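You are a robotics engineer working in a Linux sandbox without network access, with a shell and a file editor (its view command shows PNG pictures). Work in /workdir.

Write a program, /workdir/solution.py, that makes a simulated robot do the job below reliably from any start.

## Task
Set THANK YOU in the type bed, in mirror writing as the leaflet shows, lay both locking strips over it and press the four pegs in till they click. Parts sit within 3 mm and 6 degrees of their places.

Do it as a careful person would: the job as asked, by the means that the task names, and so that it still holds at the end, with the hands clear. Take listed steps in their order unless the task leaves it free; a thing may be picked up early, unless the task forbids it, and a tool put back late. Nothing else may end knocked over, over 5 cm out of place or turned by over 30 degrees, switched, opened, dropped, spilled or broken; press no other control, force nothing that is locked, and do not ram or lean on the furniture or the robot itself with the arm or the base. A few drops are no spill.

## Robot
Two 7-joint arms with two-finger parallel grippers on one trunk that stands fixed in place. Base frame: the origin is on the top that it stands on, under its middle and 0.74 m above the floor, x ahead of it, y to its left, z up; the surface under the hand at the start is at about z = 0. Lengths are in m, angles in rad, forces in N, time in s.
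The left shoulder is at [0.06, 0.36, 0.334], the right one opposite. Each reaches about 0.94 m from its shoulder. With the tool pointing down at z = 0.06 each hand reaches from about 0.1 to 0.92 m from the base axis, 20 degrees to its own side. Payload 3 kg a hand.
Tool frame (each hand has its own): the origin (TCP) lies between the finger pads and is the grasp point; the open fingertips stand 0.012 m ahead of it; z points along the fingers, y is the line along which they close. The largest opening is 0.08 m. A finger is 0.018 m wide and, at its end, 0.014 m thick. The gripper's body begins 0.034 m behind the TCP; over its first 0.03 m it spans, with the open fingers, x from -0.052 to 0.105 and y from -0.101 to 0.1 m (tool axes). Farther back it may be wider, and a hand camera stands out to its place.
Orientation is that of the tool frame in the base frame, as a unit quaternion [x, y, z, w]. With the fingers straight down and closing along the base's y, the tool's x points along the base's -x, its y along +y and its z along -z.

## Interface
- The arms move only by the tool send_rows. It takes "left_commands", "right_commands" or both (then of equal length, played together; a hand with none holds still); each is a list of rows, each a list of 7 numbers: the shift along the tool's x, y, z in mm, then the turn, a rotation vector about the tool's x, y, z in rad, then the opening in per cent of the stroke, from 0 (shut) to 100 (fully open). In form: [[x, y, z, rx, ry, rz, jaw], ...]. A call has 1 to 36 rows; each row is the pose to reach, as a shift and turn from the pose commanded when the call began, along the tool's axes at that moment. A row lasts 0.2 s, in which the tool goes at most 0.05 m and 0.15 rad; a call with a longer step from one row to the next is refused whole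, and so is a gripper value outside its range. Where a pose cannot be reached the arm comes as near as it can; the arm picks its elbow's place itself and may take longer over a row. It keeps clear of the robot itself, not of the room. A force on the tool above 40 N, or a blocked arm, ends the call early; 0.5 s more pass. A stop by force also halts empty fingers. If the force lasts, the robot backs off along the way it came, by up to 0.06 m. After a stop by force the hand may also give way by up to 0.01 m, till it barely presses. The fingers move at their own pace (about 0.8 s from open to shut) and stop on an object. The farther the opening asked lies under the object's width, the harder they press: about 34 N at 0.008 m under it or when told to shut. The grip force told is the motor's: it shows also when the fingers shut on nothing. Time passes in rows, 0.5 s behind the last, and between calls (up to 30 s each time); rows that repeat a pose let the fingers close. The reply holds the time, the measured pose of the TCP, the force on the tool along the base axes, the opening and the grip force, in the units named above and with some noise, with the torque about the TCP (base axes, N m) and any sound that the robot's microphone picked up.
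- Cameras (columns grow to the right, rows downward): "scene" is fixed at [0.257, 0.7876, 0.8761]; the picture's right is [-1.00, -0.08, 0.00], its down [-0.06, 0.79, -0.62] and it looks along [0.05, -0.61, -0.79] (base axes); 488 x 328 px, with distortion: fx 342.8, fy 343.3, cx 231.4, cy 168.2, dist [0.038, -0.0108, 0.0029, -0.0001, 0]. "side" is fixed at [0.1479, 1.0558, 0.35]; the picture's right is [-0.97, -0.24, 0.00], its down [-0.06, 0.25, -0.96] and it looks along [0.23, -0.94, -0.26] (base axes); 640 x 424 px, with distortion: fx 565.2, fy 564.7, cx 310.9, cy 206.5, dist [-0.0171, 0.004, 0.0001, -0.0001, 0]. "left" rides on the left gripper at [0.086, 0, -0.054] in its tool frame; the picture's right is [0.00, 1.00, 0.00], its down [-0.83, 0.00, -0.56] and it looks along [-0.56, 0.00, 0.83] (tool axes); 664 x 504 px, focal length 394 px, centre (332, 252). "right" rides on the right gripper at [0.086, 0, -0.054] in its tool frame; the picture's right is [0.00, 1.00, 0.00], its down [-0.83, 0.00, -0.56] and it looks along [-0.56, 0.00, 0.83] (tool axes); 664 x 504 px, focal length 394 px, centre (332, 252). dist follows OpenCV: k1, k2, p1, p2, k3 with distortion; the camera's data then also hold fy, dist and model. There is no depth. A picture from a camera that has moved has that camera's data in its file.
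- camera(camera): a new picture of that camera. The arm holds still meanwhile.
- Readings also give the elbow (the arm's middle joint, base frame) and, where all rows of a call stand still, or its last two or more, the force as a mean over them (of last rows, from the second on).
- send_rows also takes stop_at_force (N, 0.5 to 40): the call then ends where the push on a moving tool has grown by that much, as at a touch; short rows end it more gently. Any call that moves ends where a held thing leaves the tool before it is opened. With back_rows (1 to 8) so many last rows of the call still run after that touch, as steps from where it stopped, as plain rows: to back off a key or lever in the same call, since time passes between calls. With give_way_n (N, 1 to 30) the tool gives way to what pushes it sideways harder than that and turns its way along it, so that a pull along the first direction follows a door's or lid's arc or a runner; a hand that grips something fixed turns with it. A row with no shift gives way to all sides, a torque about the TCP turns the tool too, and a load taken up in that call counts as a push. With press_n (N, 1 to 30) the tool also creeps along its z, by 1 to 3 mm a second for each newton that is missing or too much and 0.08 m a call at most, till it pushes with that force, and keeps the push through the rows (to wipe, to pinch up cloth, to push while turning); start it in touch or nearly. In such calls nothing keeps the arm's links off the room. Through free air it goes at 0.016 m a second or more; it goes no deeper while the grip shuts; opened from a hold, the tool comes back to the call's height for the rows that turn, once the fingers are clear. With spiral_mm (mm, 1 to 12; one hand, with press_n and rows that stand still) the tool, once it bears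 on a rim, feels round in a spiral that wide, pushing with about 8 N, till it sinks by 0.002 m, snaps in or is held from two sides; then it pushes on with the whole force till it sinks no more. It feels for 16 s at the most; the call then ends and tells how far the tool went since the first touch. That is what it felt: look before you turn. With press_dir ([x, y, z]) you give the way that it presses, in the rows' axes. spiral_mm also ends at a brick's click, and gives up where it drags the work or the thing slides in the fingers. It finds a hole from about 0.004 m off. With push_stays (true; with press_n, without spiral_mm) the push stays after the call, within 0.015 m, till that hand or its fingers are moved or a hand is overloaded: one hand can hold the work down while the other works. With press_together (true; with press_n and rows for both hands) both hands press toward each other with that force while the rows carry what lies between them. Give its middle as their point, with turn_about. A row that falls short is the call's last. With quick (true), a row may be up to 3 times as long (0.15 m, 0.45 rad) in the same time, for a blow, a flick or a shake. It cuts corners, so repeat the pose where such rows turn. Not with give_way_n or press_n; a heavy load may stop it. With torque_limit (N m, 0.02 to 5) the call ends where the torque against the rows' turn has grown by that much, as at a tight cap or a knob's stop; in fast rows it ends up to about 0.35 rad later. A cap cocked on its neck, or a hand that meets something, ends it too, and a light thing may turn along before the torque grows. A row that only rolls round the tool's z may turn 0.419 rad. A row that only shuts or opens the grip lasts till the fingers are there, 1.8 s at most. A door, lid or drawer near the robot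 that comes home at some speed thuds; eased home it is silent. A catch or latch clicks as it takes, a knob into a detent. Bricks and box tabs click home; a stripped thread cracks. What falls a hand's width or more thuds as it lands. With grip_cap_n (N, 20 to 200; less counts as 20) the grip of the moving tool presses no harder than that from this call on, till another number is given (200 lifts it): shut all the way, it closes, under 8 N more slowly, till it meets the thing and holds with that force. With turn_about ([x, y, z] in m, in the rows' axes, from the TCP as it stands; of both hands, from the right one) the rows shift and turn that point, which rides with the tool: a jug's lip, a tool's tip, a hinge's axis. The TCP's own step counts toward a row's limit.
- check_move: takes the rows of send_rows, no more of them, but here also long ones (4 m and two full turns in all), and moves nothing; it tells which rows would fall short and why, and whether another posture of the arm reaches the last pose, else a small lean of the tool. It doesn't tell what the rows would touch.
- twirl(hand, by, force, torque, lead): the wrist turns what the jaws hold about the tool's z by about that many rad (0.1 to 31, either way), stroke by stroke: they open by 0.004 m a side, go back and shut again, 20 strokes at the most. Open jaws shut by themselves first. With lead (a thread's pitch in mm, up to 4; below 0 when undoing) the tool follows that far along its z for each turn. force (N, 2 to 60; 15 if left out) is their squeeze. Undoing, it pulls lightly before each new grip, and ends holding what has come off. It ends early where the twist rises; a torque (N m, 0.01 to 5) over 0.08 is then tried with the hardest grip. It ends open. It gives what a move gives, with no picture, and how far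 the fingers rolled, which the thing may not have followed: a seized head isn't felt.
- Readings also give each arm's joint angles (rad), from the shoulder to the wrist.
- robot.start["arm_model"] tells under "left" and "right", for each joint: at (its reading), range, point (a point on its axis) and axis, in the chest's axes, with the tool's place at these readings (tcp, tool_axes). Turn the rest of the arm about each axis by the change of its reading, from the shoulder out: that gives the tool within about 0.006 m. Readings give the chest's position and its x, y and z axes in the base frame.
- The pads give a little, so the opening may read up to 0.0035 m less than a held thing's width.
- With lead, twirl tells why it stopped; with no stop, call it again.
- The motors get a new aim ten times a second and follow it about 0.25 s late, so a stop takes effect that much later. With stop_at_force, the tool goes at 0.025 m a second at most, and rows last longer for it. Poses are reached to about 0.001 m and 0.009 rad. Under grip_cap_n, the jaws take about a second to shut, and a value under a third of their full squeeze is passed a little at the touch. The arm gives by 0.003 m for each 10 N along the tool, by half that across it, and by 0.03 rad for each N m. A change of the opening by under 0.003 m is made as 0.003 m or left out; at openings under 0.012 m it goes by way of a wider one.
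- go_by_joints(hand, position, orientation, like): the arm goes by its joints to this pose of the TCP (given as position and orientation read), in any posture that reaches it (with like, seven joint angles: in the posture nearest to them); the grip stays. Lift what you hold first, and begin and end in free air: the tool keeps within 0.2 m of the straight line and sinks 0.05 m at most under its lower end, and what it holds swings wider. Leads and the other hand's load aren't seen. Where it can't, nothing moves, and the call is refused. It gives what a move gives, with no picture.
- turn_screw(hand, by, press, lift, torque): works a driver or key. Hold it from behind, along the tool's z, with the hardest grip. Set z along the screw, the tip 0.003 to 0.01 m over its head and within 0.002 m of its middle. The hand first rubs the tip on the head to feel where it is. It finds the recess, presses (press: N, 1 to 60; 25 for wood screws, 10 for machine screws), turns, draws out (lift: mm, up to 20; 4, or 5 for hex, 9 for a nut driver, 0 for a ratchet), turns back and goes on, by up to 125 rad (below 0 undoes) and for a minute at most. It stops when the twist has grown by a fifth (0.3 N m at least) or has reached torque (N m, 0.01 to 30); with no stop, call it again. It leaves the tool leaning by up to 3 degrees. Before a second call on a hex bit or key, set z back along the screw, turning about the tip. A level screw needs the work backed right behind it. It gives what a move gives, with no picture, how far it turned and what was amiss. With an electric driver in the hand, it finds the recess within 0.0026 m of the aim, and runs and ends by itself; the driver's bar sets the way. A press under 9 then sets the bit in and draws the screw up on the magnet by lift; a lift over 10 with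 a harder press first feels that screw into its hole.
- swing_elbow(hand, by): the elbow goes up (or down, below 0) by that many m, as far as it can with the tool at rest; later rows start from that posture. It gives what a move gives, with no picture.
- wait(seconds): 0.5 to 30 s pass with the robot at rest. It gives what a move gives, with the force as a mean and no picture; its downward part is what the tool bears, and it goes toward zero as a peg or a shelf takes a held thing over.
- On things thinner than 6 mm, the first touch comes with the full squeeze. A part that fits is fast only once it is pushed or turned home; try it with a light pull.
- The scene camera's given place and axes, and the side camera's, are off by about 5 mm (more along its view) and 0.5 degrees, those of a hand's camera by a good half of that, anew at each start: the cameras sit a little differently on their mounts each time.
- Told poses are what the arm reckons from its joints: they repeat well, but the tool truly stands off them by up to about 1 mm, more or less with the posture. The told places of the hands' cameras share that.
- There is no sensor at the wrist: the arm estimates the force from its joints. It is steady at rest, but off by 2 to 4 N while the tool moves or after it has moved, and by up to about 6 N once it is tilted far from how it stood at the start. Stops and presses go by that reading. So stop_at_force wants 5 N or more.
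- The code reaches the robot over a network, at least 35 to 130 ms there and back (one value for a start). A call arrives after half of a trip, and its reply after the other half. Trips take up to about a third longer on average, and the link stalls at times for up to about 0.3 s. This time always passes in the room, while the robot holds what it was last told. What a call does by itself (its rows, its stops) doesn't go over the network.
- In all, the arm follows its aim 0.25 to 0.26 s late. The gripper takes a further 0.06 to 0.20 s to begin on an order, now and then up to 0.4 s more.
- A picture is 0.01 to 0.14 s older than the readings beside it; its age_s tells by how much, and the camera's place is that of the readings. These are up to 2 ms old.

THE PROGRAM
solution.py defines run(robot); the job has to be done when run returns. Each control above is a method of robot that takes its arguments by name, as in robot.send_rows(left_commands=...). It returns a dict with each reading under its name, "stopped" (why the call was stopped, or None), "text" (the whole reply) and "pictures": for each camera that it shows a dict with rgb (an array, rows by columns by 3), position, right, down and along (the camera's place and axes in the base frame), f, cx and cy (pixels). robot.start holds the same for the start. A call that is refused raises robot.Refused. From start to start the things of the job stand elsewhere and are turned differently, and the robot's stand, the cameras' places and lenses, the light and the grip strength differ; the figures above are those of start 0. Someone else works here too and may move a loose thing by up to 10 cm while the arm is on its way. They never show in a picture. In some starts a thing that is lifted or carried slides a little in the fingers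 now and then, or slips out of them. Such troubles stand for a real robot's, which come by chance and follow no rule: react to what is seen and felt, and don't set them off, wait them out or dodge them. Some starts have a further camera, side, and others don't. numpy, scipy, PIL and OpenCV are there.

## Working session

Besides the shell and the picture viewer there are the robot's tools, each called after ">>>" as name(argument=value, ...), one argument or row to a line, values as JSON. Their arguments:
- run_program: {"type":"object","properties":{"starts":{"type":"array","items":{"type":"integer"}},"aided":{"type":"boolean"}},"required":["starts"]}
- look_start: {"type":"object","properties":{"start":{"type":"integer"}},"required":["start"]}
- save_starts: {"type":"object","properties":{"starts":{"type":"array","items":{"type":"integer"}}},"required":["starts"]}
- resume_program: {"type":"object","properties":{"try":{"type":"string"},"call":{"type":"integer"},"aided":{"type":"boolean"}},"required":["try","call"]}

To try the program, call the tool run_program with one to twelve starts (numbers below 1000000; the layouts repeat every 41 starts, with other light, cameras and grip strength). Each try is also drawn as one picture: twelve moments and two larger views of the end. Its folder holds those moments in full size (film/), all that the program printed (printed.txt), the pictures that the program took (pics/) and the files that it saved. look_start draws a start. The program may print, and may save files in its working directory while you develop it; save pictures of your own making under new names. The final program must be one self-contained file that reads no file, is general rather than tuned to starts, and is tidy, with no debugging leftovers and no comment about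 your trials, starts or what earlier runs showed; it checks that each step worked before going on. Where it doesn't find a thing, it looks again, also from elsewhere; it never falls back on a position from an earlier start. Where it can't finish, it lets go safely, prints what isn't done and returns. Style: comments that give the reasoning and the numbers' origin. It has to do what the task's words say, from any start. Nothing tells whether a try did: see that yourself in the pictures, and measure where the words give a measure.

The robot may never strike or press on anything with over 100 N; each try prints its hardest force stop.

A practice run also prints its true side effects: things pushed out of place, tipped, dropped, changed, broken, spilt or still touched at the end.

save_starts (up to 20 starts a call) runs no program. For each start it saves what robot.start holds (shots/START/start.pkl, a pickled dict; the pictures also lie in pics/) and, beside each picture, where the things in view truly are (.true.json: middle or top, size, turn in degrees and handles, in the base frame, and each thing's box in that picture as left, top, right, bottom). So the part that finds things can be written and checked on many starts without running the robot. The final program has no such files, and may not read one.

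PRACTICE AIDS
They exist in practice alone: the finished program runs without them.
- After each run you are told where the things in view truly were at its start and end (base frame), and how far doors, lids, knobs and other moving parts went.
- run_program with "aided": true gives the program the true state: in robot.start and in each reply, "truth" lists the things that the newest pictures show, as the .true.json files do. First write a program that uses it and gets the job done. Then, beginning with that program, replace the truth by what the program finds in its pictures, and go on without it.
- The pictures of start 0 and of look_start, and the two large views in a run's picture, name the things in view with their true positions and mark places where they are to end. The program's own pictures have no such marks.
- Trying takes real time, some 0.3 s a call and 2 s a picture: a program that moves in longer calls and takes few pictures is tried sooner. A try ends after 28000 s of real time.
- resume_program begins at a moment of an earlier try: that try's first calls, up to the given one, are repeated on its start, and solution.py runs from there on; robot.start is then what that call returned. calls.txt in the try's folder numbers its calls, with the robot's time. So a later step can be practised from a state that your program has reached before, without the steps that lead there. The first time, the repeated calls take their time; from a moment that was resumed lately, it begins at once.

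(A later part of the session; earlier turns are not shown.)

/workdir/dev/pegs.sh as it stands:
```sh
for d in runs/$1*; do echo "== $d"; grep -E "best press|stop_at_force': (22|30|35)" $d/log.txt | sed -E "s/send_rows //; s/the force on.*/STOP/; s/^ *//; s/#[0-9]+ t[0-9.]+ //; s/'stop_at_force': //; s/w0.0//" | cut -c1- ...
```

View /workdir/runs/031_start2/film.png

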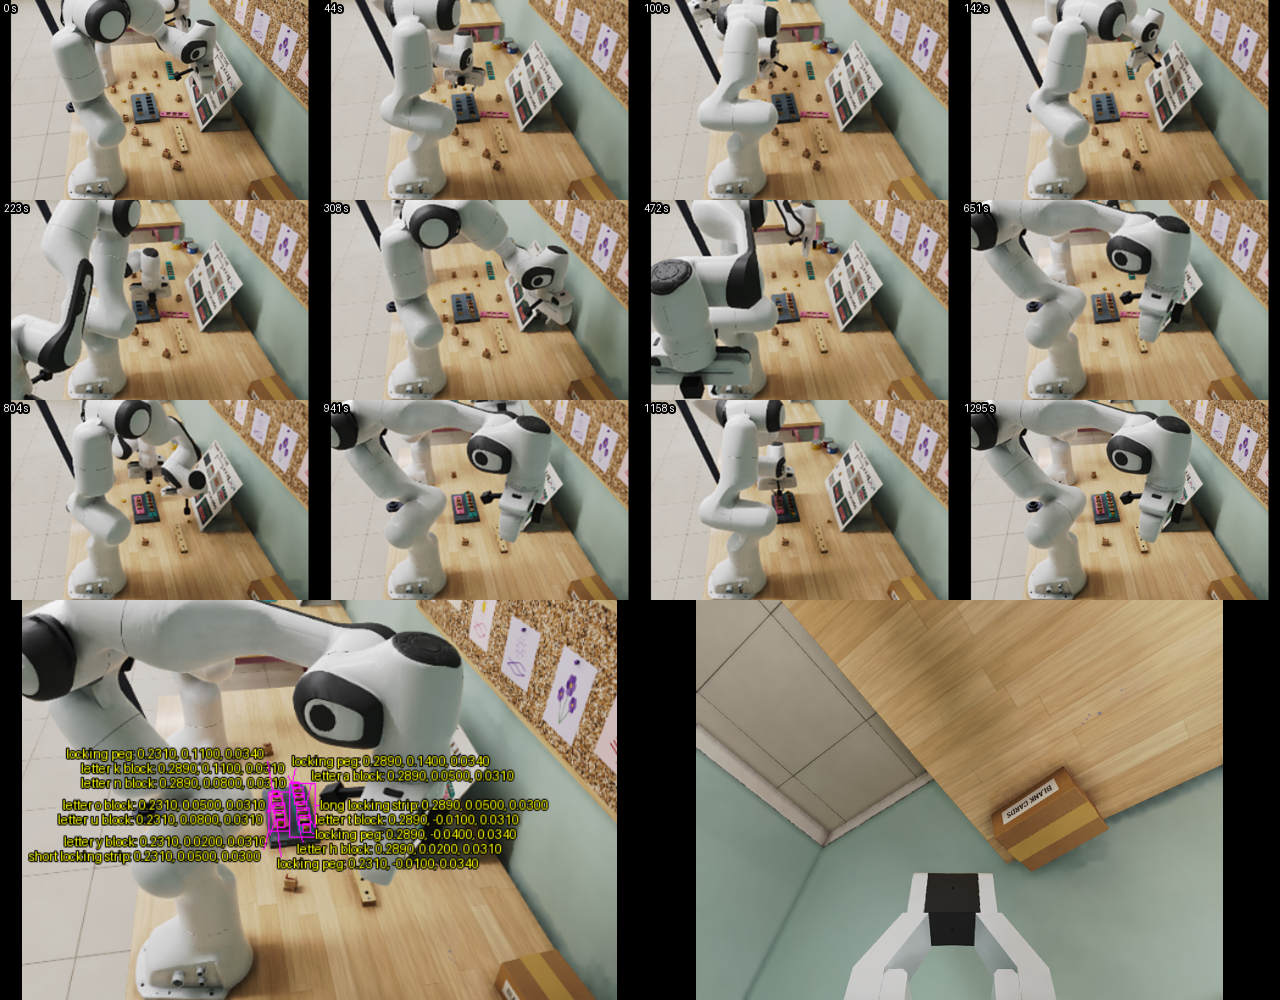

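>>> run_program(
  starts=[14,15,16,17,18,20,21,23,25,26],
)

```text
start 14: the program ran to its end; ended at 822 s after 585 calls; force stops 0; side effects: none; picture: runs/032_start14/film.png
truly, at the start (base frame, m): letter t block middle [0.208, 0.184, 0.019], turned 73.0 degrees; letter h block middle [0.355, -0.164, 0.019], turned -17.0 degrees; letter a block middle [0.345, -0.052, 0.019], turned -10.0 degrees; letter n block middle [0.504, -0.098, 0.019], turned 145.0 degrees; letter k block middle [0.091, 0.201, 0.019], turned 87.0 degrees; long locking strip middle [0.436, 0.456, 0.004], turned 61.0 degrees; letter y block middle [0.549, -0.236, 0.019], turned 130.0 degrees; letter o block middle [0.449, -0.007, 0.019], turned -8.0 degrees; letter u block middle [0.268, -0.265, 0.019], turned 164.0 degrees; short locking strip middle [0.44, 0.236, 0.004], turned -93.0 degrees; locking peg middle [0.302, -0.07, 0.009], turned 117.0 degrees; locking peg middle [0.187, -0.207, 0.009], turned 52.0 degrees; locking peg middle [0.383, 0.143, 0.012], turned -6.0 degrees; locking peg middle [0.597, -0.155, 0.009], turned 63.0 degrees; leaflet middle [0.664, 0.1, 0.133], turned -90.0 degrees; letter e block middle [0.285, 0.41, 0.019], turned -75.0 degrees
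truly, at the end (base frame, m): letter t block middle [0.339, 0.04, 0.031], turned -90.0 degrees; letter h block middle [0.339, 0.07, 0.031], turned 90.0 degrees; letter a block middle [0.339, 0.1, 0.031], turned -90.0 degrees; letter n block middle [0.339, 0.13, 0.031], turned -90.0 degrees; letter k block middle [0.339, 0.16, 0.031], turned -90.0 degrees; long locking strip middle [0.339, 0.1, 0.03], turned -90.0 degrees; letter y block middle [0.281, 0.07, 0.031], turned -90.0 degrees; letter o block middle [0.281, 0.1, 0.031], turned 90.0 degrees; letter u block middle [0.281, 0.13, 0.031], turned -90.0 degrees; short locking strip middle [0.281, 0.1, 0.03], turned -90.0 degrees; locking peg middle [0.339, 0.19, 0.034], turned 89.0 degrees; locking peg middle [0.281, 0.04, 0.034], turned 81.0 degrees; locking peg middle [0.281, 0.16, 0.035], turned 134.0 degrees; locking peg middle [0.339, 0.01, 0.034], turned -75.0 degrees; letter e block middle [0.285, 0.41, 0.019], turned -75.0 degrees
Done: THANK YOU is set, both strips lie over it and all four pegs clicked.

start 15: the program ran to its end; ended at 979 s after 676 calls; force stops 0; side effects: none; picture: runs/032_start15/film.png
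truly, at the start (base frame, m): letter t block middle [0.249, 0.284, 0.019], turned 170.0 degrees; letter h block middle [0.333, -0.071, 0.019], turned -136.0 degrees; letter a block middle [0.301, 0.315, 0.019], turned -90.0 degrees; letter n block middle [0.595, -0.217, 0.019], turned 36.0 degrees; letter k block middle [0.506, 0.349, 0.019], turned 133.0 degrees; long locking strip middle [0.427, 0.444, 0.004], turned 81.0 degrees; letter y block middle [0.362, -0.238, 0.019], turned -50.0 degrees; letter o block middle [0.227, 0.403, 0.019], turned 14.0 degrees; letter u block middle [0.135, -0.216, 0.019], turned -31.0 degrees; short locking strip middle [0.45, 0.212, 0.004], turned -9.0 degrees; locking peg middle [0.519, 0.008, 0.009], turned 77.0 degrees; locking peg middle [0.336, 0.236, 0.009], turned 2.0 degrees; locking peg middle [0.155, 0.092, 0.009], turned -71.0 degrees; locking peg middle [0.495, -0.089, 0.009], turned -96.0 degrees; leaflet middle [0.654, 0.119, 0.133], turned -87.0 degrees; carton of blank cards middle [0.69, -0.52, 0.035], turned -83.0 degrees
truly, at the end (base frame, m): letter t block middle [0.339, 0.04, 0.031], turned -90.0 degrees; letter h block middle [0.339, 0.07, 0.031], turned -90.0 degrees; letter a block middle [0.339, 0.1, 0.031], turned -90.0 degrees; letter n block middle [0.339, 0.13, 0.031], turned 91.0 degrees; letter k block middle [0.339, 0.16, 0.031], turned -90.0 degrees; long locking strip middle [0.34, 0.1, 0.03], turned -90.0 degrees; letter y block middle [0.281, 0.07, 0.031], turned -90.0 degrees; letter o block middle [0.281, 0.1, 0.031], turned 90.0 degrees; letter u block middle [0.281, 0.13, 0.031], turned -90.0 degrees; short locking strip middle [0.281, 0.101, 0.03], turned -90.0 degrees; locking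 peg middle [0.281, 0.04, 0.034], turned 105.0 degrees; locking peg middle [0.339, 0.19, 0.035], turned 11.0 degrees; locking peg middle [0.281, 0.16, 0.034], turned 135.0 degrees; locking peg middle [0.339, 0.01, 0.034], turned -76.0 degrees; letter e block middle [0.285, 0.41, 0.019], turned -75.0 degrees
Done: THANK YOU is set, both strips lie over it and all four pegs clicked.

start 16: the program ran to its end; ended at 893 s after 619 calls; force stops 0; side effects: none; picture: runs/032_start16/film.png
truly, at the start (base frame, m): letter t block middle [0.458, 0.064, 0.019], turned 98.0 degrees; letter h block middle [0.466, 0.005, 0.019], turned -146.0 degrees; letter a block middle [0.199, 0.339, 0.019], turned 8.0 degrees; letter n block middle [0.27, -0.094, 0.019], turned -89.0 degrees; letter k block middle [0.407, 0.284, 0.019], turned -163.0 degrees; long locking strip middle [0.464, 0.382, 0.004], turned 18.0 degrees; letter y block middle [0.138, -0.137, 0.019], turned -100.0 degrees; letter o block middle [0.515, 0.152, 0.019], turned 53.0 degrees; letter u block middle [0.332, -0.057, 0.019], turned -129.0 degrees; short locking strip middle [0.172, 0.213, 0.004], turned -83.0 degrees; locking peg middle [0.399, 0.23, 0.009], turned -91.0 degrees; locking peg middle [0.106, 0.023, 0.009], turned 30.0 degrees; locking peg middle [0.158, 0.072, 0.009], turned 177.0 degrees; locking peg middle [0.526, -0.026, 0.009], turned -76.0 degrees; leaflet middle [0.664, 0.1, 0.133], turned -90.0 degrees; letter e block middle [0.285, 0.41, 0.019], turned -75.0 degrees
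truly, at the end (base frame, m): letter t block middle [0.339, 0.04, 0.031], turned -90.0 degrees; letter h block middle [0.339, 0.07, 0.031], turned -90.0 degrees; letter a block middle [0.339, 0.1, 0.031], turned -90.0 degrees; letter n block middle [0.339, 0.13, 0.031], turned -90.0 degrees; letter k block middle [0.339, 0.16, 0.031], turned -90.0 degrees; long locking strip middle [0.339, 0.1, 0.03], turned -90.0 degrees; letter y block middle [0.281, 0.07, 0.031], turned -90.0 degrees; letter o block middle [0.281, 0.1, 0.031], turned -90.0 degrees; letter u block middle [0.281, 0.13, 0.031], turned -90.0 degrees; short locking strip middle [0.281, 0.1, 0.03], turned -90.0 degrees; locking peg middle [0.339, 0.19, 0.034], turned 105.0 degrees; locking peg middle [0.281, 0.04, 0.034], turned -35.0 degrees; locking peg middle [0.281, 0.16, 0.034], turned 76.0 degrees; locking peg middle [0.339, 0.01, 0.034], turned -105.0 degrees; letter e block middle [0.285, 0.41, 0.019], turned -75.0 degrees
Done: THANK YOU is set, both strips lie over it and all four pegs clicked.

start 17: the program ran to its end; ended at 819 s after 577 calls; force stops 0; side effects: none; picture: runs/032_start17/film.png
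truly, at the start (base frame, m): letter t block middle [0.501, 0.381, 0.019], turned -96.0 degrees; letter h block middle [0.506, -0.079, 0.019], turned 52.0 degrees; letter a block middle [0.313, 0.365, 0.019], turned 97.0 degrees; letter n block middle [0.217, 0.104, 0.019], turned -1.0 degrees; letter k block middle [0.118, 0.133, 0.019], turned -89.0 degrees; long locking strip middle [0.403, 0.423, 0.004], turned 114.0 degrees; letter y block middle [0.616, -0.157, 0.019], turned 24.0 degrees; letter o block middle [0.199, 0.235, 0.019], turned -28.0 degrees; letter u block middle [0.522, -0.132, 0.019], turned 31.0 degrees; short locking strip middle [0.459, 0.177, 0.004], turned -135.0 degrees; locking peg middle [0.43, 0.003, 0.009], turned -128.0 degrees; locking peg middle [0.333, -0.211, 0.009], turned -167.0 degrees; locking peg middle [0.148, -0.193, 0.009], turned 121.0 degrees; locking peg middle [0.396, -0.282, 0.009], turned 25.0 degrees; leaflet middle [0.664, 0.1, 0.133], turned -90.0 degrees; letter e block middle [0.285, 0.41, 0.019], turned -75.0 degrees
truly, at the end (base frame, m): letter t block middle [0.339, 0.04, 0.031], turned -90.0 degrees; letter h block middle [0.339, 0.07, 0.031], turned 90.0 degrees; letter a block middle [0.339, 0.1, 0.031], turned -90.0 degrees; letter n block middle [0.339, 0.13, 0.031], turned 90.0 degrees; letter k block middle [0.339, 0.16, 0.031], turned -90.0 degrees; long locking strip middle [0.339, 0.1, 0.03], turned 90.0 degrees; letter y block middle [0.281, 0.07, 0.031], turned -90.0 degrees; letter o block middle [0.281, 0.1, 0.031], turned -90.0 degrees; letter u block middle [0.281, 0.13, 0.031], turned -90.0 degrees; short locking strip middle [0.281, 0.1, 0.03], turned -90.0 degrees; locking peg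 middle [0.339, 0.19, 0.034], turned -106.0 degrees; locking peg middle [0.339, 0.01, 0.034], turned 91.0 degrees; locking peg middle [0.281, 0.04, 0.034], turned 89.0 degrees; locking peg middle [0.281, 0.16, 0.034], turned 105.0 degrees; letter e block middle [0.285, 0.41, 0.019], turned -75.0 degrees
Done: THANK YOU is set, both strips lie over it and all four pegs clicked.

start 18: the program ran to its end; ended at 905 s after 621 calls; force stops 0; side effects: none; picture: runs/032_start18/film.png
truly, at the start (base frame, m): letter t block middle [0.434, 0.236, 0.019], turned -114.0 degrees; letter h block middle [0.257, -0.168, 0.019], turned -157.0 degrees; letter a block middle [0.505, 0.254, 0.019], turned 55.0 degrees; letter n block middle [0.352, -0.073, 0.019], turned 67.0 degrees; letter k block middle [0.208, 0.209, 0.019], turned 89.0 degrees; long locking strip middle [0.418, 0.394, 0.004], turned 111.0 degrees; letter y block middle [0.158, 0.183, 0.019], turned -45.0 degrees; letter o block middle [0.185, 0.373, 0.019], turned 84.0 degrees; letter u block middle [0.316, 0.041, 0.019], turned 120.0 degrees; short locking strip middle [0.483, 0.122, 0.004], turned 124.0 degrees; locking peg middle [0.136, -0.133, 0.009], turned 100.0 degrees; locking peg middle [0.406, 0.012, 0.009], turned 38.0 degrees; locking peg middle [0.479, 0.018, 0.009], turned 160.0 degrees; locking peg middle [0.235, 0.055, 0.009], turned 128.0 degrees; leaflet middle [0.664, 0.2, 0.133], turned -90.0 degrees; letter e block middle [0.285, 0.51, 0.019], turned -75.0 degrees
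truly, at the end (base frame, m): letter t block middle [0.339, 0.14, 0.031], turned -90.0 degrees; letter h block middle [0.339, 0.17, 0.031], turned -90.0 degrees; letter a block middle [0.339, 0.2, 0.031], turned -90.0 degrees; letter n block middle [0.339, 0.23, 0.031], turned 90.0 degrees; letter k block middle [0.339, 0.26, 0.031], turned -90.0 degrees; long locking strip middle [0.339, 0.2, 0.03], turned 90.0 degrees; letter y block middle [0.281, 0.17, 0.031], turned -90.0 degrees; letter o block middle [0.281, 0.2, 0.031], turned 90.0 degrees; letter u block middle [0.281, 0.23, 0.031], turned -90.0 degrees; short locking strip middle [0.281, 0.2, 0.03], turned 90.0 degrees; locking peg middle [0.281, 0.14, 0.034], turned 75.0 degrees; locking peg middle [0.339, 0.11, 0.034], turned -105.0 degrees; locking peg middle [0.281, 0.26, 0.034], turned 106.0 degrees; locking peg middle [0.339, 0.29, 0.034], turned 105.0 degrees; letter e block middle [0.285, 0.51, 0.019], turned -75.0 degrees
Done: THANK YOU is set, both strips lie over it and all four pegs clicked.

start 20: the program ran to its end; ended at 944 s after 629 calls; force stops 0; side effects: none; picture: runs/032_start20/film.png
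truly, at the start (base frame, m): letter t block middle [0.357, 0.459, 0.019], turned 69.0 degrees; letter h block middle [0.588, -0.147, 0.019], turned 120.0 degrees; letter a block middle [0.203, 0.166, 0.019], turned 8.0 degrees; letter n block middle [0.31, -0.229, 0.019], turned -111.0 degrees; letter k block middle [0.345, 0.248, 0.019], turned 134.0 degrees; long locking strip middle [0.465, 0.376, 0.004], turned 74.0 degrees; letter y block middle [0.101, -0.183, 0.019], turned 162.0 degrees; letter o block middle [0.443, 0.229, 0.019], turned -78.0 degrees; letter u block middle [0.191, 0.019, 0.019], turned -88.0 degrees; short locking strip middle [0.481, 0.049, 0.004], turned -89.0 degrees; locking peg middle [0.443, 0.114, 0.012], turned -175.0 degrees; locking peg middle [0.435, 0.171, 0.009], turned 113.0 degrees; locking peg middle [0.429, -0.013, 0.009], turned 19.0 degrees; locking peg middle [0.396, 0.015, 0.009], turned -15.0 degrees; leaflet middle [0.651, 0.115, 0.133], turned -91.0 degrees; letter l block middle [0.28, -0.145, 0.019], turned -110.0 degrees
truly, at the end (base frame, m): letter t block middle [0.339, 0.04, 0.031], turned -90.0 degrees; letter h block middle [0.339, 0.07, 0.031], turned 90.0 degrees; letter a block middle [0.339, 0.1, 0.031], turned -90.0 degrees; letter n block middle [0.339, 0.13, 0.031], turned -90.0 degrees; letter k block middle [0.339, 0.16, 0.031], turned -90.0 degrees; long locking strip middle [0.339, 0.1, 0.03], turned -90.0 degrees; letter y block middle [0.281, 0.07, 0.031], turned -90.0 degrees; letter o block middle [0.281, 0.1, 0.031], turned -90.0 degrees; letter u block middle [0.281, 0.13, 0.031], turned -90.0 degrees; short locking strip middle [0.281, 0.1, 0.03], turned 90.0 degrees; locking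 peg middle [0.339, 0.01, 0.036], turned 45.0 degrees; locking peg middle [0.339, 0.19, 0.034], turned 76.0 degrees; locking peg middle [0.281, 0.16, 0.034], turned 104.0 degrees; locking peg middle [0.281, 0.04, 0.034], turned -15.0 degrees; letter e block middle [0.285, 0.41, 0.019], turned -75.0 degrees
Done: THANK YOU is set, both strips lie over it and all four pegs clicked.

start 21: the program ran to its end; ended at 1314 s after 822 calls; force stops 0; side effects: none; picture: runs/032_start21/film.png
truly, at the start (base frame, m): letter t block middle [0.154, 0.075, 0.019], turned -134.0 degrees; letter h block middle [0.467, 0.027, 0.019], turned 153.0 degrees; letter a block middle [0.214, 0.367, 0.019], turned 122.0 degrees; letter n block middle [0.152, -0.114, 0.019], turned 132.0 degrees; letter k block middle [0.095, 0.117, 0.019], turned -67.0 degrees; long locking strip middle [0.386, 0.171, 0.004], turned -155.0 degrees; letter y block middle [0.288, -0.2, 0.019], turned -85.0 degrees; letter o block middle [0.23, 0.141, 0.019], turned -142.0 degrees; letter u block middle [0.356, -0.381, 0.019], turned 42.0 degrees; short locking strip middle [0.398, 0.016, 0.004], turned -87.0 degrees; locking peg middle [0.458, -0.047, 0.009], turned 117.0 degrees; locking peg middle [0.393, -0.095, 0.009], turned -102.0 degrees; locking peg middle [0.299, -0.429, 0.009], turned -32.0 degrees; locking peg middle [0.039, -0.107, 0.009], turned 70.0 degrees; leaflet middle [0.603, -0.038, 0.133], turned -90.0 degrees; carton of blank cards middle [0.64, -0.62, 0.035], turned -83.0 degrees
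truly, at the end (base frame, m): letter t block middle [0.289, -0.06, 0.031], turned -90.0 degrees; letter h block middle [0.289, -0.03, 0.031], turned 90.0 degrees; letter a block middle [0.289, 0.0, 0.031], turned -90.0 degrees; letter n block middle [0.289, 0.03, 0.031], turned 90.0 degrees; letter k block middle [0.289, 0.06, 0.031], turned -90.0 degrees; long locking strip middle [0.289, 0.0, 0.03], turned 90.0 degrees; letter y block middle [0.231, -0.03, 0.031], turned -90.0 degrees; letter o block middle [0.231, 0.0, 0.031], turned 90.0 degrees; letter u block middle [0.231, 0.03, 0.031], turned -90.0 degrees; short locking strip middle [0.231, 0.0, 0.03], turned 90.0 degrees; locking peg middle [0.289, 0.09, 0.034], turned 76.0 degrees; locking peg middle [0.289, -0.09, 0.034], turned -95.0 degrees; locking peg middle [0.231, -0.06, 0.034], turned -106.0 degrees; locking peg middle [0.231, 0.06, 0.034], turned 46.0 degrees
Done: THANK YOU is set, both strips lie over it and all four pegs clicked.

start 23: the program ran to its end; ended at 907 s after 591 calls; force stops 0; side effects: none; picture: runs/032_start23/film.png
truly, at the start (base frame, m): letter t block middle [0.147, 0.11, 0.019], turned 149.0 degrees; letter h block middle [0.178, -0.072, 0.019], turned -62.0 degrees; letter a block middle [0.316, 0.322, 0.019], turned 27.0 degrees; letter n block middle [0.139, -0.207, 0.019], turned -180.0 degrees; letter k block middle [0.499, 0.223, 0.019], turned 111.0 degrees; long locking strip middle [0.52, 0.43, 0.004], turned 78.0 degrees; letter y block middle [0.302, -0.088, 0.019], turned 151.0 degrees; letter o block middle [0.149, 0.05, 0.019], turned 0.0 degrees; letter u block middle [0.361, -0.09, 0.019], turned -134.0 degrees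; short locking strip middle [0.423, 0.171, 0.004], turned -100.0 degrees; locking peg middle [0.493, 0.101, 0.009], turned 119.0 degrees; locking peg middle [0.466, 0.006, 0.009], turned -44.0 degrees; locking peg middle [0.402, -0.034, 0.009], turned -146.0 degrees; locking peg middle [0.512, -0.22, 0.009], turned -118.0 degrees; leaflet middle [0.665, 0.1, 0.133], turned -90.0 degrees; carton of blank cards middle [0.69, -0.52, 0.035], turned -83.0 degrees
truly, at the end (base frame, m): letter t block middle [0.339, 0.04, 0.031], turned -90.0 degrees; letter h block middle [0.339, 0.07, 0.031], turned -90.0 degrees; letter a block middle [0.339, 0.1, 0.031], turned -90.0 degrees; letter n block middle [0.339, 0.13, 0.031], turned -90.0 degrees; letter k block middle [0.339, 0.16, 0.031], turned -90.0 degrees; long locking strip middle [0.339, 0.1, 0.03], turned -90.0 degrees; letter y block middle [0.281, 0.07, 0.031], turned -90.0 degrees; letter o block middle [0.281, 0.1, 0.031], turned 90.0 degrees; letter u block middle [0.281, 0.13, 0.031], turned -90.0 degrees; short locking strip middle [0.281, 0.1, 0.03], turned -90.0 degrees; locking peg middle [0.281, 0.16, 0.034], turned 90.0 degrees; locking peg middle [0.339, 0.01, 0.034], turned -77.0 degrees; locking peg middle [0.339, 0.19, 0.034], turned -91.0 degrees; locking peg middle [0.281, 0.04, 0.034], turned -78.0 degrees; letter e block middle [0.285, 0.41, 0.019], turned -75.0 degrees
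Done: THANK YOU is set, both strips lie over it and all four pegs clicked.

start 25: the program ran to its end; ended at 931 s after 627 calls; force stops 0; side effects: none; picture: runs/032_start25/film.png
truly, at the start (base frame, m): letter t block middle [0.124, 0.174, 0.019], turned 19.0 degrees; letter h block middle [0.291, -0.183, 0.019], turned -96.0 degrees; letter a block middle [0.409, 0.053, 0.019], turned -10.0 degrees; letter n block middle [0.444, -0.104, 0.019], turned -171.0 degrees; letter k block middle [0.434, 0.185, 0.019], turned 78.0 degrees; long locking strip middle [0.411, 0.318, 0.004], turned -58.0 degrees; letter y block middle [0.201, -0.132, 0.019], turned 30.0 degrees; letter o block middle [0.373, 0.178, 0.019], turned -174.0 degrees; letter u block middle [0.458, -0.007, 0.019], turned 73.0 degrees; short locking strip middle [0.133, 0.033, 0.004], turned -105.0 degrees; locking peg middle [0.229, -0.218, 0.009], turned -19.0 degrees; locking peg middle [0.493, -0.293, 0.009], turned 13.0 degrees; locking peg middle [0.378, -0.114, 0.009], turned -171.0 degrees; locking peg middle [0.319, -0.126, 0.009], turned -111.0 degrees; leaflet middle [0.651, -0.092, 0.133], turned -90.0 degrees; letter l block middle [0.28, -0.245, 0.019], turned -110.0 degrees
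truly, at the end (base frame, m): letter t block middle [0.339, -0.06, 0.031], turned -90.0 degrees; letter h block middle [0.339, -0.03, 0.031], turned -90.0 degrees; letter a block middle [0.339, 0.0, 0.031], turned -90.0 degrees; letter n block middle [0.339, 0.03, 0.031], turned -90.0 degrees; letter k block middle [0.339, 0.06, 0.031], turned -90.0 degrees; long locking strip middle [0.339, 0.0, 0.03], turned -90.0 degrees; letter y block middle [0.281, -0.03, 0.031], turned -90.0 degrees; letter o block middle [0.281, 0.0, 0.031], turned 90.0 degrees; letter u block middle [0.281, 0.03, 0.031], turned -90.0 degrees; short locking strip middle [0.281, 0.0, 0.03], turned -90.0 degrees; locking peg middle [0.339, -0.09, 0.034], turned 104.0 degrees; locking peg middle [0.281, -0.06, 0.034], turned -75.0 degrees; locking peg middle [0.281, 0.06, 0.034], turned -45.0 degrees; locking peg middle [0.339, 0.09, 0.035], turned -77.0 degrees
Done: THANK YOU is set, both strips lie over it and all four pegs clicked.

start 26: the program ran to its end; ended at 2045 s after 1266 calls; force stops 0; side effects: none; picture: runs/032_start26/film.png
truly, at the start (base frame, m): letter t block middle [0.372, 0.245, 0.019], turned -76.0 degrees; letter h block middle [0.177, -0.036, 0.019], turned 78.0 degrees; letter a block middle [0.463, 0.137, 0.019], turned -72.0 degrees; letter n block middle [0.206, 0.071, 0.019], turned -161.0 degrees; letter k block middle [0.299, -0.155, 0.019], turned -127.0 degrees; long locking strip middle [0.422, 0.387, 0.004], turned 11.0 degrees; letter y block middle [0.439, -0.427, 0.019], turned 12.0 degrees; letter o block middle [0.179, 0.173, 0.019], turned -157.0 degrees; letter u block middle [0.326, -0.295, 0.019], turned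 141.0 degrees; short locking strip middle [0.469, -0.066, 0.004], turned -171.0 degrees; locking peg middle [0.371, -0.451, 0.009], turned -75.0 degrees; locking peg middle [0.228, -0.408, 0.009], turned -130.0 degrees; locking peg middle [0.494, -0.059, 0.01], turned -114.0 degrees; locking peg middle [0.449, 0.003, 0.009], turned -62.0 degrees; leaflet middle [0.665, -0.026, 0.133], turned -90.0 degrees; letter l block middle [0.28, -0.245, 0.019], turned -110.0 degrees
truly, at the end (base frame, m): letter t block middle [0.339, -0.06, 0.031], turned -90.0 degrees; letter h block middle [0.339, -0.03, 0.031], turned 90.0 degrees; letter a block middle [0.339, 0.0, 0.031], turned -90.0 degrees; letter n block middle [0.339, 0.03, 0.031], turned -90.0 degrees; letter k block middle [0.339, 0.06, 0.031], turned -90.0 degrees; long locking strip middle [0.339, 0.0, 0.03], turned -90.0 degrees; letter y block middle [0.281, -0.03, 0.031], turned -90.0 degrees; letter o block middle [0.281, 0.0, 0.031], turned -90.0 degrees; letter u block middle [0.281, 0.03, 0.031], turned -90.0 degrees; short locking strip middle [0.281, 0.0, 0.03], turned -90.0 degrees; locking peg middle [0.339, -0.09, 0.034], turned -75.0 degrees; locking peg middle [0.281, 0.06, 0.034], turned 16.0 degrees; locking peg middle [0.281, -0.06, 0.034], turned 167.0 degrees; locking peg middle [0.339, 0.09, 0.034], turned -92.0 degrees
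Done: THANK YOU is set, both strips lie over it and all four pegs clicked.
```

```bash
cd /workdir && python dev/sum.py 032; sh dev/pegs.sh 032 | grep -A5 start20
```

```text
== 032_start14 ['585', '821.5'] Done: THANK YOU is set, both strips lie over it and all four pegs clicked.
 SURVEY#20o |T#52 r |H#77 r |A#102 l@ |N#129 r |K#156 r~o r@ |Y#205 r |O#230 r |U#256 l@ INSPECT#286 |long#288 lo |short#311 lo INSPECT#337 |peg#339 lloo r PRESS#377 'snap' |peg#382 rup~ rloo lo@ PRESS#443 'snap' |peg#450
   [Lost a peg is no longer where it was] SEARCH#454 EXAMINE#456 lup~ lloo r@ PRESS#524 'snap' |peg#529 llo r@ PRESS#571 'snap' INSPECT#578
== 032_start15 ['676', '979.1'] Done: THANK YOU is set, both strips lie over it and all four pegs clicked.
 SURVEY#20 |T#53 r~ r@ |H#105 r@ |A#131 r@ |N#157 r@ |K#184 l~ lo@ |Y#234 r |O#260 r False
   [Setback the right hand missed block O] r~ r |U#338 l~ l@ INSPECT#390 |long#392 lo |short#415 l INSPECT#440 |peg#442 rlo l 'snap' |peg#483 rloo lo@ PRESS#525 'snap' |peg#532 rlo~o lloo r@ PRESS#598 'snap' |peg#603 lsk~ lloo r@ PRESS#664 'snap' INSPECT#669
== 032_start16 ['619', '893.1'] Done: THANK YOU is set, both strips lie over it and all four pegs clicked.
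 SURVEY#20 |T#52 l~ l |H#95 r@ |A#121 r~ r@ |N#171o l |K#200 lo@ |Y#226 l@ |O#253 l~ l@ |U#299 r@ INSPECT#328 |long#333 l |short#356 r INSPECT#385 |peg#391 lloo r@ PRESS#432 'snap' |peg#437 rsk~ rloo lo PRESS#497 'snap' |peg#502 lloo r@ PRESS#543 'snap' |peg#548 rup~ rloo l@ PRESS#610 'snap' INSPECT#615
== 032_start17 ['577', '819.1'] Done: THANK YOU is set, both strips lie over it and all four pegs clicked.
 SURVEY#20 |T#50 l |H#72 r@ |A#101 l~ r@ |N#146 r@ |K#173 r~ r@ |Y#222 r~oo r |O#270 r |U#295 r INSPECT#321o |long#327 lo |short#348 r INSPECT#374 |peg#379 rloo lo@ PRESS#419 'snap' |peg#426 lloo r PRESS#467 'snap' |peg#472 lloo r@ PRESS#516 'snap' |peg#521 llo r@ PRESS#565 'snap' INSPECT#570
== 032_start18 ['619', '905.4'] Done: THANK YOU is set, both strips lie over it and all four pegs clicked.
 SURVEY#20RRx |T#70o lo@ |H#96 l |A#121
   [Lost block A is no longer where it was] SEARCH#126 EXAMINE#128 l |N#157 r@ |K#186 r |Y#211 r |O#236 l~ r |U#288 r INSPECT#311 |long#316 lo |short#341 r INSPECT#369 |peg#374 lloo r@ PRESS#414 'snap' |peg#419 rup~ rlo l@ PRESS#477 'snap' |peg#484 rup~ lloo r@ PRESS#557 'snap' |peg#564o lloo r@ PRESS#609 'snap' INSPECT#614
== 032_start20 ['627', '944.4'] Done: THANK YOU is set, both strips lie over it and all four pegs clicked.
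 SURVEY#20RoR |T#66 lo |H#92 r~ r@ |A#140 r@ |N#164 l@ |K#193 r@ |Y#220o l~ l@ |O#271 lo |U#295 r INSPECT#323 |long#328 lo |short#350 lsk~ r INSPECT#399 |peg#404 lloo r@ PRESS#444 'snap' |peg#449 lbo rup~ rloo lo 'snap' |peg#525 lloo r@ PRESS#565 'snap' |peg#572 lloo r@ PRESS#615 'snap' INSPECT#622
== 032_start21 ['815', '1313.8'] Done: THANK YOU is set, both strips lie over it and all four pegs clicked.
oo SURVEY#21 |T#58o r~ r@ |H#107o l |A#135oo l~ r |N#187 l@ |K#215 r~ r |Y#262 l |O#291 r~ r |U#338o r~ r@ INSPECT#385 |long#390 l |short#419 r~ r INSPECT#469 |peg#474 rsk~ lloo r@ PRESS#542 'snap' |peg#547 rloo l@ PRESS#585 'snap' |peg#592
   [Lost a peg is no longer where it was] SEARCH#600 EXAMINE#610RRRRRoRR llo r PRESS#733 'snap' |peg#738o rup~ rloo l@ PRESS#813 'snap' INSPECT#818
== 032_start23 ['590', '906.8'] Done: THANK YOU is set, both strips lie over it and all four pegs clicked.
 SURVEY#20Ro |T#63 r |H#89 l@ |A#118 r |N#144
   [Lost block N is no longer where it was] SEARCH#153 EXAMINE#159 l~ lo |K#209 l~ l@ |Y#255 r@ |O#283 r@ |U#310 r INSPECT#336 |long#341 l |short#367 r INSPECT#394 |peg#399 rloo lo@ PRESS#441 'snap' |peg#448 rloo l@ PRESS#490 'snap' |peg#497 lloo r@ PRESS#537 'snap' |peg#542 rloo l@ PRESS#582 'snap' INSPECT#587
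== 032_start25 ['623', '931.3'] Done: THANK YOU is set, both strips lie over it and all four pegs clicked.
 SURVEY#20RRRxR |T#74o r~ r |H#121 l |A#149 l |N#174 r@ |K#202 l@ |Y#229 l |O#254 lo |U#280 r~ l INSPECT#330 |long#335 l |short#363 lo INSPECT#389 |peg#394 rloo l@ PRESS#433 'snap' |peg#438 lloo r@ PRESS#479 'snap' |peg#486 rup~ rloo lo@ PRESS#546 'snap' |peg#553 rup~ rloo l@ PRESS#615 'snap' INSPECT#620
== 032_start26 ['1266', '2045.3'] Done: THANK YOU is set, both strips lie over it and all four pegs clicked.
o SURVEY#20oo |T#59o l@ |H#87 l |A#113 l@ |N#140 r |K#167 r@ |Y#194 r@ |O#222 r@ |U#248 l INSPECT#278 |long#284 l |short#311 r INSPECT#339 |peg#341 rloo l@ PRESS#382 'snap' |peg#387 rlo l@ PRESS#429 'snap' |peg#434oooo
   [Unreachable no hand gets to a peg]oooooooo
   [Unreachable no hand gets to a peg] EMPTY_HANDS#783
   [Setback a peg is not in its place: no hand gets to a peg] |peg#783
   [Lost a peg is no longer where it was] SEARCH#788 EXAMINE#797..x4 rbo lup~ lloo ro PRESS#942 'snap' INSPECT#947 |peg#994oooo
   [Unreachable no hand gets to a peg]o lup~ llo r@ PRESS#1255 'snap' INSPECT#1262
== runs/032_start20

best press Fit(<[337.5 190.7  38.8] [-90.    0.9   3.8]> 0.93 120) | right {22} [338.  192.6  59. ] F [ 3.4  8.7 18.4]  {'heard': 'snap'}  | 
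best press Fit(<[279.8 162.1  39.1] [-90.   -0.7  -6. ]> 0.95 120) | right {22} [279.8 159.5  62.1] F [1.6 0.3 1.5]   STOP | right {30} [279.6 161.1  58.9] F [ 0.7 -0.1  0.9]  {'heard': 'snap'} STOP | 
best press Fit(<[279.4  40.9  38.6] [-90.    1.3   3.7]> 0.91 120) | right {22} [279.9  41.3  62.4] F [ 0.  -0.1 -0.6]   STOP | right {30} [278.7  39.6  58.7] F [1.1 1.6 0. ]  {'heard': 'snap'} STOP | 
== runs/032_start21
```

```bash
cd /workdir && awk '/#449 bring/,/#525 bring/' runs/032_start20/log.txt | cut -c1-220 | tail -50
```

```text
  #463 hand_over  left <[90. 29. 34.] [-0.  0.  0.]>
    #463 meeting  left
      -> (<[420.   0. 110.] [-90.   0. 135.]>, Grasp(upper w18 <[ 4.3  2.5 10.5] [ 30.   0. -90.]>)) 0.0s
    fit (view76) any moved [-1.1  0.7  0.3] [ 0.4 -0.7 -0. ] 0.91 120
    #471 t687.5 send_rows right {'stop_at_force': 10} [419.4 -42.9 116.6] F [1.2 0.7 1.3] w33.0  
    fit (view76, view77) any moved [-0.1  0.8 -0.2] [-0.1  0.4 -0. ] 0.87 240
    #473 t689.6 send_rows right {'stop_at_force': 10} [418.9 -21.   95.4] F [0.4 1.2 1.7] w33.0  
    #473 grip right peg<[443.7 114.6  12. ] [-176.1    0.  -180. ]> Grasp(upper w18 <[ 4.3  2.5 10.5] [ 30.   0. -90.]>) <[-10.8  -0.3   5.1] [ -0.  -29.9  90. ]>
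      -> True 
    -> right 
  #476 put_down  right <[90. 29. 34.] [-0.  0.  0.]>
    #476 resting  right
      -> <[374.5 -49.3   8.7] [-180.   30.  -90.]> 0.1s
    #476 park left array
    #483 t705.7 send_rows right {'stop_at_force': 8} [385.2 -49.4  19.7] F [-0.6 -0.1 -0.3] w16.2  
    #484 t707.5 send_rows right {'stop_at_force': 6} [385.5 -49.6  13.7] F [-0.1 -1.2 -0.5] w16.2  
  #486 pick  peg<[374.5 -49.3   8.7] [-180.   30.  -90.]> <[90. 29. 34.] [-0.  0.  0.]>
    #486 picking 
      -> (right, Grasp(lower w8 <[  7.4   4.3 -11. ] [-150.    0.   90.]>)) 0.0s
    #490 measure  view79 peg<[374.5 -49.3   8.7] [-180.   30.  -90.]>
    #493 t720.8 send_rows right {'stop_at_force': 10} [363.8 -50.3  18.8] F [1.3 1.  1. ] w19.0  
    #494 grip right peg<[374.6 -50.2   9. ] [-179.2   30.   -90. ]> Grasp(lower w8 <[  7.4   4.3 -11. ] [-150.    0.   90.]>) <[-10.8   0.    8.5] [-180.   -29.8   89.9]>
      -> True 
    -> right 
  #496 hand_over  right <[90. 29. 34.] [-0.  0.  0.]>
    #496 meeting  right
      -> (<[420.   0. 110.] [ 90.   0. 135.]>, Grasp(top w18 <[ 0.   0.  14.5] [ 30.   0. 180.]>)) 0.0s
    ODD joints 0.19 None
    #500 t735.8 go_by_joints left {} [421.3  70.4 167.1] F [1.1 0.  2.1] w18.7  
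    fit (view80) any moved [0.7 1.3 0.5] [-0.2  0.2  0. ] 0.78 120
    #504 t739.5 send_rows left {'stop_at_force': 10} [420.4  45.6 143.6] F [-0.8  0.   2.2] w32.6  
    fit (view80, view81) any moved [-0.1 -1.  -0.2] [-0.1 -0.3  0. ] 0.82 240
    #506 t741.6 send_rows left {'stop_at_force': 10} [421.4  25.1 121.6] F [-0.3 -0.1  2.7] w32.6  
    #506 grip left peg<[374.6 -50.2   9. ] [-179.2   30.   -90. ]> Grasp(top w18 <[ 0.   0.  14.5] [ 30.   0. 180.]>) <[-0.7 -0.4 15. ] [  30.1   -0.1 -179.9]>
      -> True 
    -> left 
  #509 set_part  left <[90. 29. 34.] [-30.   0.   0.]>
    #509 park right array
    ODD joints 0.18 None
    #513 t754.0 go_by_joints left {} [380.3  28.1 147.1] F [1.  0.  1.9] w16.5  
       best best Fit(<[340.4  11.7  75.2] [-119.9    0.2   -0.1]> 0.89 132)
       in hand view82 ok off grasp [-0.3  0.2  1.1 -0.  -0.1 -0. ]
    #517 t757.9 send_rows left {'stop_at_force': 8} [339.   10.9  65.6] F [ 0.6 -0.7 -0.2] w16.5  
       best best Fit(<[339.4  10.5  50.1] [-119.9    0.2    0. ]> 0.83 132)
       in hand view83 ok off grasp [-0.4  0.3  1.  -0.1  0.  -0. ]
    fit (view83) dark moved [0. 0. 0.] [0. 0. 0.] 0.00 0
    #522 t763.2 send_rows left {'stop_at_force': 7} [339.1  10.9  56.5] F [ 0.2 -1.5 -1. ] w16.5  the force on the tool changed by as much as was asked; the c
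    #523 t772.2 send_rows left {'press_n': 11, 'spiral_mm': 4} [338.9   9.   50. ] F [0.2 1.6 0.4] w16.5 {'first touch': [-0.0003, -0.0015, -0.0053], 'heard': 'snap'} it sank and bears again, or is held from two sides; t
    -> True 
#525 bring  peg <[-60. -29.  34.] [-0.  0.  0.]>
```

```bash
cd /workdir && awk '/#434 bring/,/#783 bring/' runs/032_start26/log.txt | cut -c1-200 | head -70
```

```text
#434 bring  peg <[-60. -29.  34.] [-0.  0.  0.]>
  #434 pick  peg<[ 227.5 -407.9    9. ] [49.1  0.  90. ]> <[-60. -29.  34.] [-0.  0.  0.]>
    #434 picking 
      -> (left, Grasp(upper w18 <[-7.7  0.  12.6] [ 180.    0. -115.]>)) 0.1s
    #434 park right array
    #439 measure  view78 peg<[ 227.5 -407.9    9. ] [49.1  0.  90. ]>
    #439 picking 
      -> (right, Grasp(upper w18 <[-7.9  0.   7.2] [180.   0. -48.]>)) 0.1s
    #439 park left array
    #445 measure  view79 peg<[ 232.5 -399.8    9. ] [-130.5    0.    90. ]>
    #445 picking 
      -> (left, Grasp(upper w18 <[-7.7  0.  12.6] [ 180.    0. -115.]>)) 0.1s
    #445 park right array
    #452 measure  view80 peg<[ 228. -409.    9.] [49.2  0.  90. ]>
    #452 picking 
      -> (right, Grasp(upper w18 <[-7.9  0.   7.2] [180.   0. -48.]>)) 0.1s
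    #452 park left array
    #459 measure  view81 peg<[ 231.8 -400.4    9. ] [-131.3    0.    90. ]>
    #459 picking 
      -> (left, Grasp(upper w18 <[-7.7  0.  12.6] [ 180.    0. -115.]>)) 0.1s
    #459 park right array
    #466 measure  view82 peg<[ 228.2 -409.     9. ] [49.3  0.  90. ]>
    #466 picking 
      -> (right, Grasp(upper w18 <[-7.9  0.   7.2] [180.   0. -48.]>)) 0.1s
    #466 park left array
    ODD joints 0.16 None
    #470 t695.0 go_by_joints right {} [ 250.3 -380.4   68.6] F [-0.5 -1.7  1.8] w28.6  
    #473 measure  view83 peg<[ 232.2 -400.2    9. ] [-133.1   -0.    90. ]>
    #473 picking 
      -> (left, Grasp(upper w18 <[-7.7  0.  12.6] [ 180.    0. -115.]>)) 0.1s
    #473 park right array
    #480 measure  view84 peg<[ 228.  -409.2    9. ] [49.4  0.  90. ]>
    #480 picking 
      -> (right, Grasp(upper w18 <[-7.9  0.   7.2] [180.   0. -48.]>)) 0.1s
    #480 park left array
    #487 measure  view85 peg<[ 232.6 -399.7    9. ] [-131.9   -0.    90. ]>
    #487 picking 
      -> (left, Grasp(upper w18 <[-7.7  0.  12.6] [ 180.    0. -115.]>)) 0.1s
    #487 park right array
    #494 measure  view86 peg<[ 228.2 -408.9    9. ] [49.3  0.  90. ]>
    #494 picking 
      -> (right, Grasp(upper w18 <[-7.9  0.   7.2] [180.   0. -48.]>)) 0.1s
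    #494 park left array
    #501 measure  view87 peg<[ 232.3 -400.     9. ] [-132.9   -0.    90. ]>
    #501 picking 
      -> (left, Grasp(upper w18 <[-7.7  0.  12.6] [ 180.    0. -115.]>)) 0.1s
    #501 park right array
    #508 measure  view88 peg<[ 228.1 -408.9    9. ] [49.4  0.  90. ]>
    #508 picking 
      -> (right, Grasp(upper w18 <[-7.9  0.   7.2] [180.   0. -48.]>)) 0.1s
    #508 park left array
    ODD joints 0.15 None
    #512 t767.5 go_by_joints right {} [ 250.1 -379.9   68.9] F [-0.9 -1.6  1.3] w28.6  
    #515 measure  view89 peg<[ 231.9 -400.2    9. ] [-131.5    0.    90. ]>
    #515 picking 
      -> (left, Grasp(upper w18 <[-7.7  0.  12.6] [ 180.    0. -115.]>)) 0.1s
    #515 park right array
    #522 measure  view90 peg<[ 228.2 -409.     9. ] [49.2  0.  90. ]>
    #522 picking 
      -> (right, Grasp(upper w18 <[-7.9  0.   7.2] [180.   0. -48.]>)) 0.2s
    #522 park left array
    #529 measure  view91 peg<[ 232.5 -399.8    9. ] [-132.3    0.    90. ]>
    #529 picking 
      -> (left, Grasp(upper w18 <[-7.7  0.  12.6] [ 180.    0. -115.]>)) 0.1s
    #529 park right array
    #536 measure  view92 peg<[ 228.1 -409.1    9. ] [49.6  0.  90. ]>
    #536 picking 
      -> (right, Grasp(upper w18 <[-7.9  0.   7.2] [180.   0. -48.]>)) 0.1s
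    #536 park left array
    #543 measure  view93 peg<[ 232.1 -400.1    9. ] [-131.6    0.    90. ]>
```

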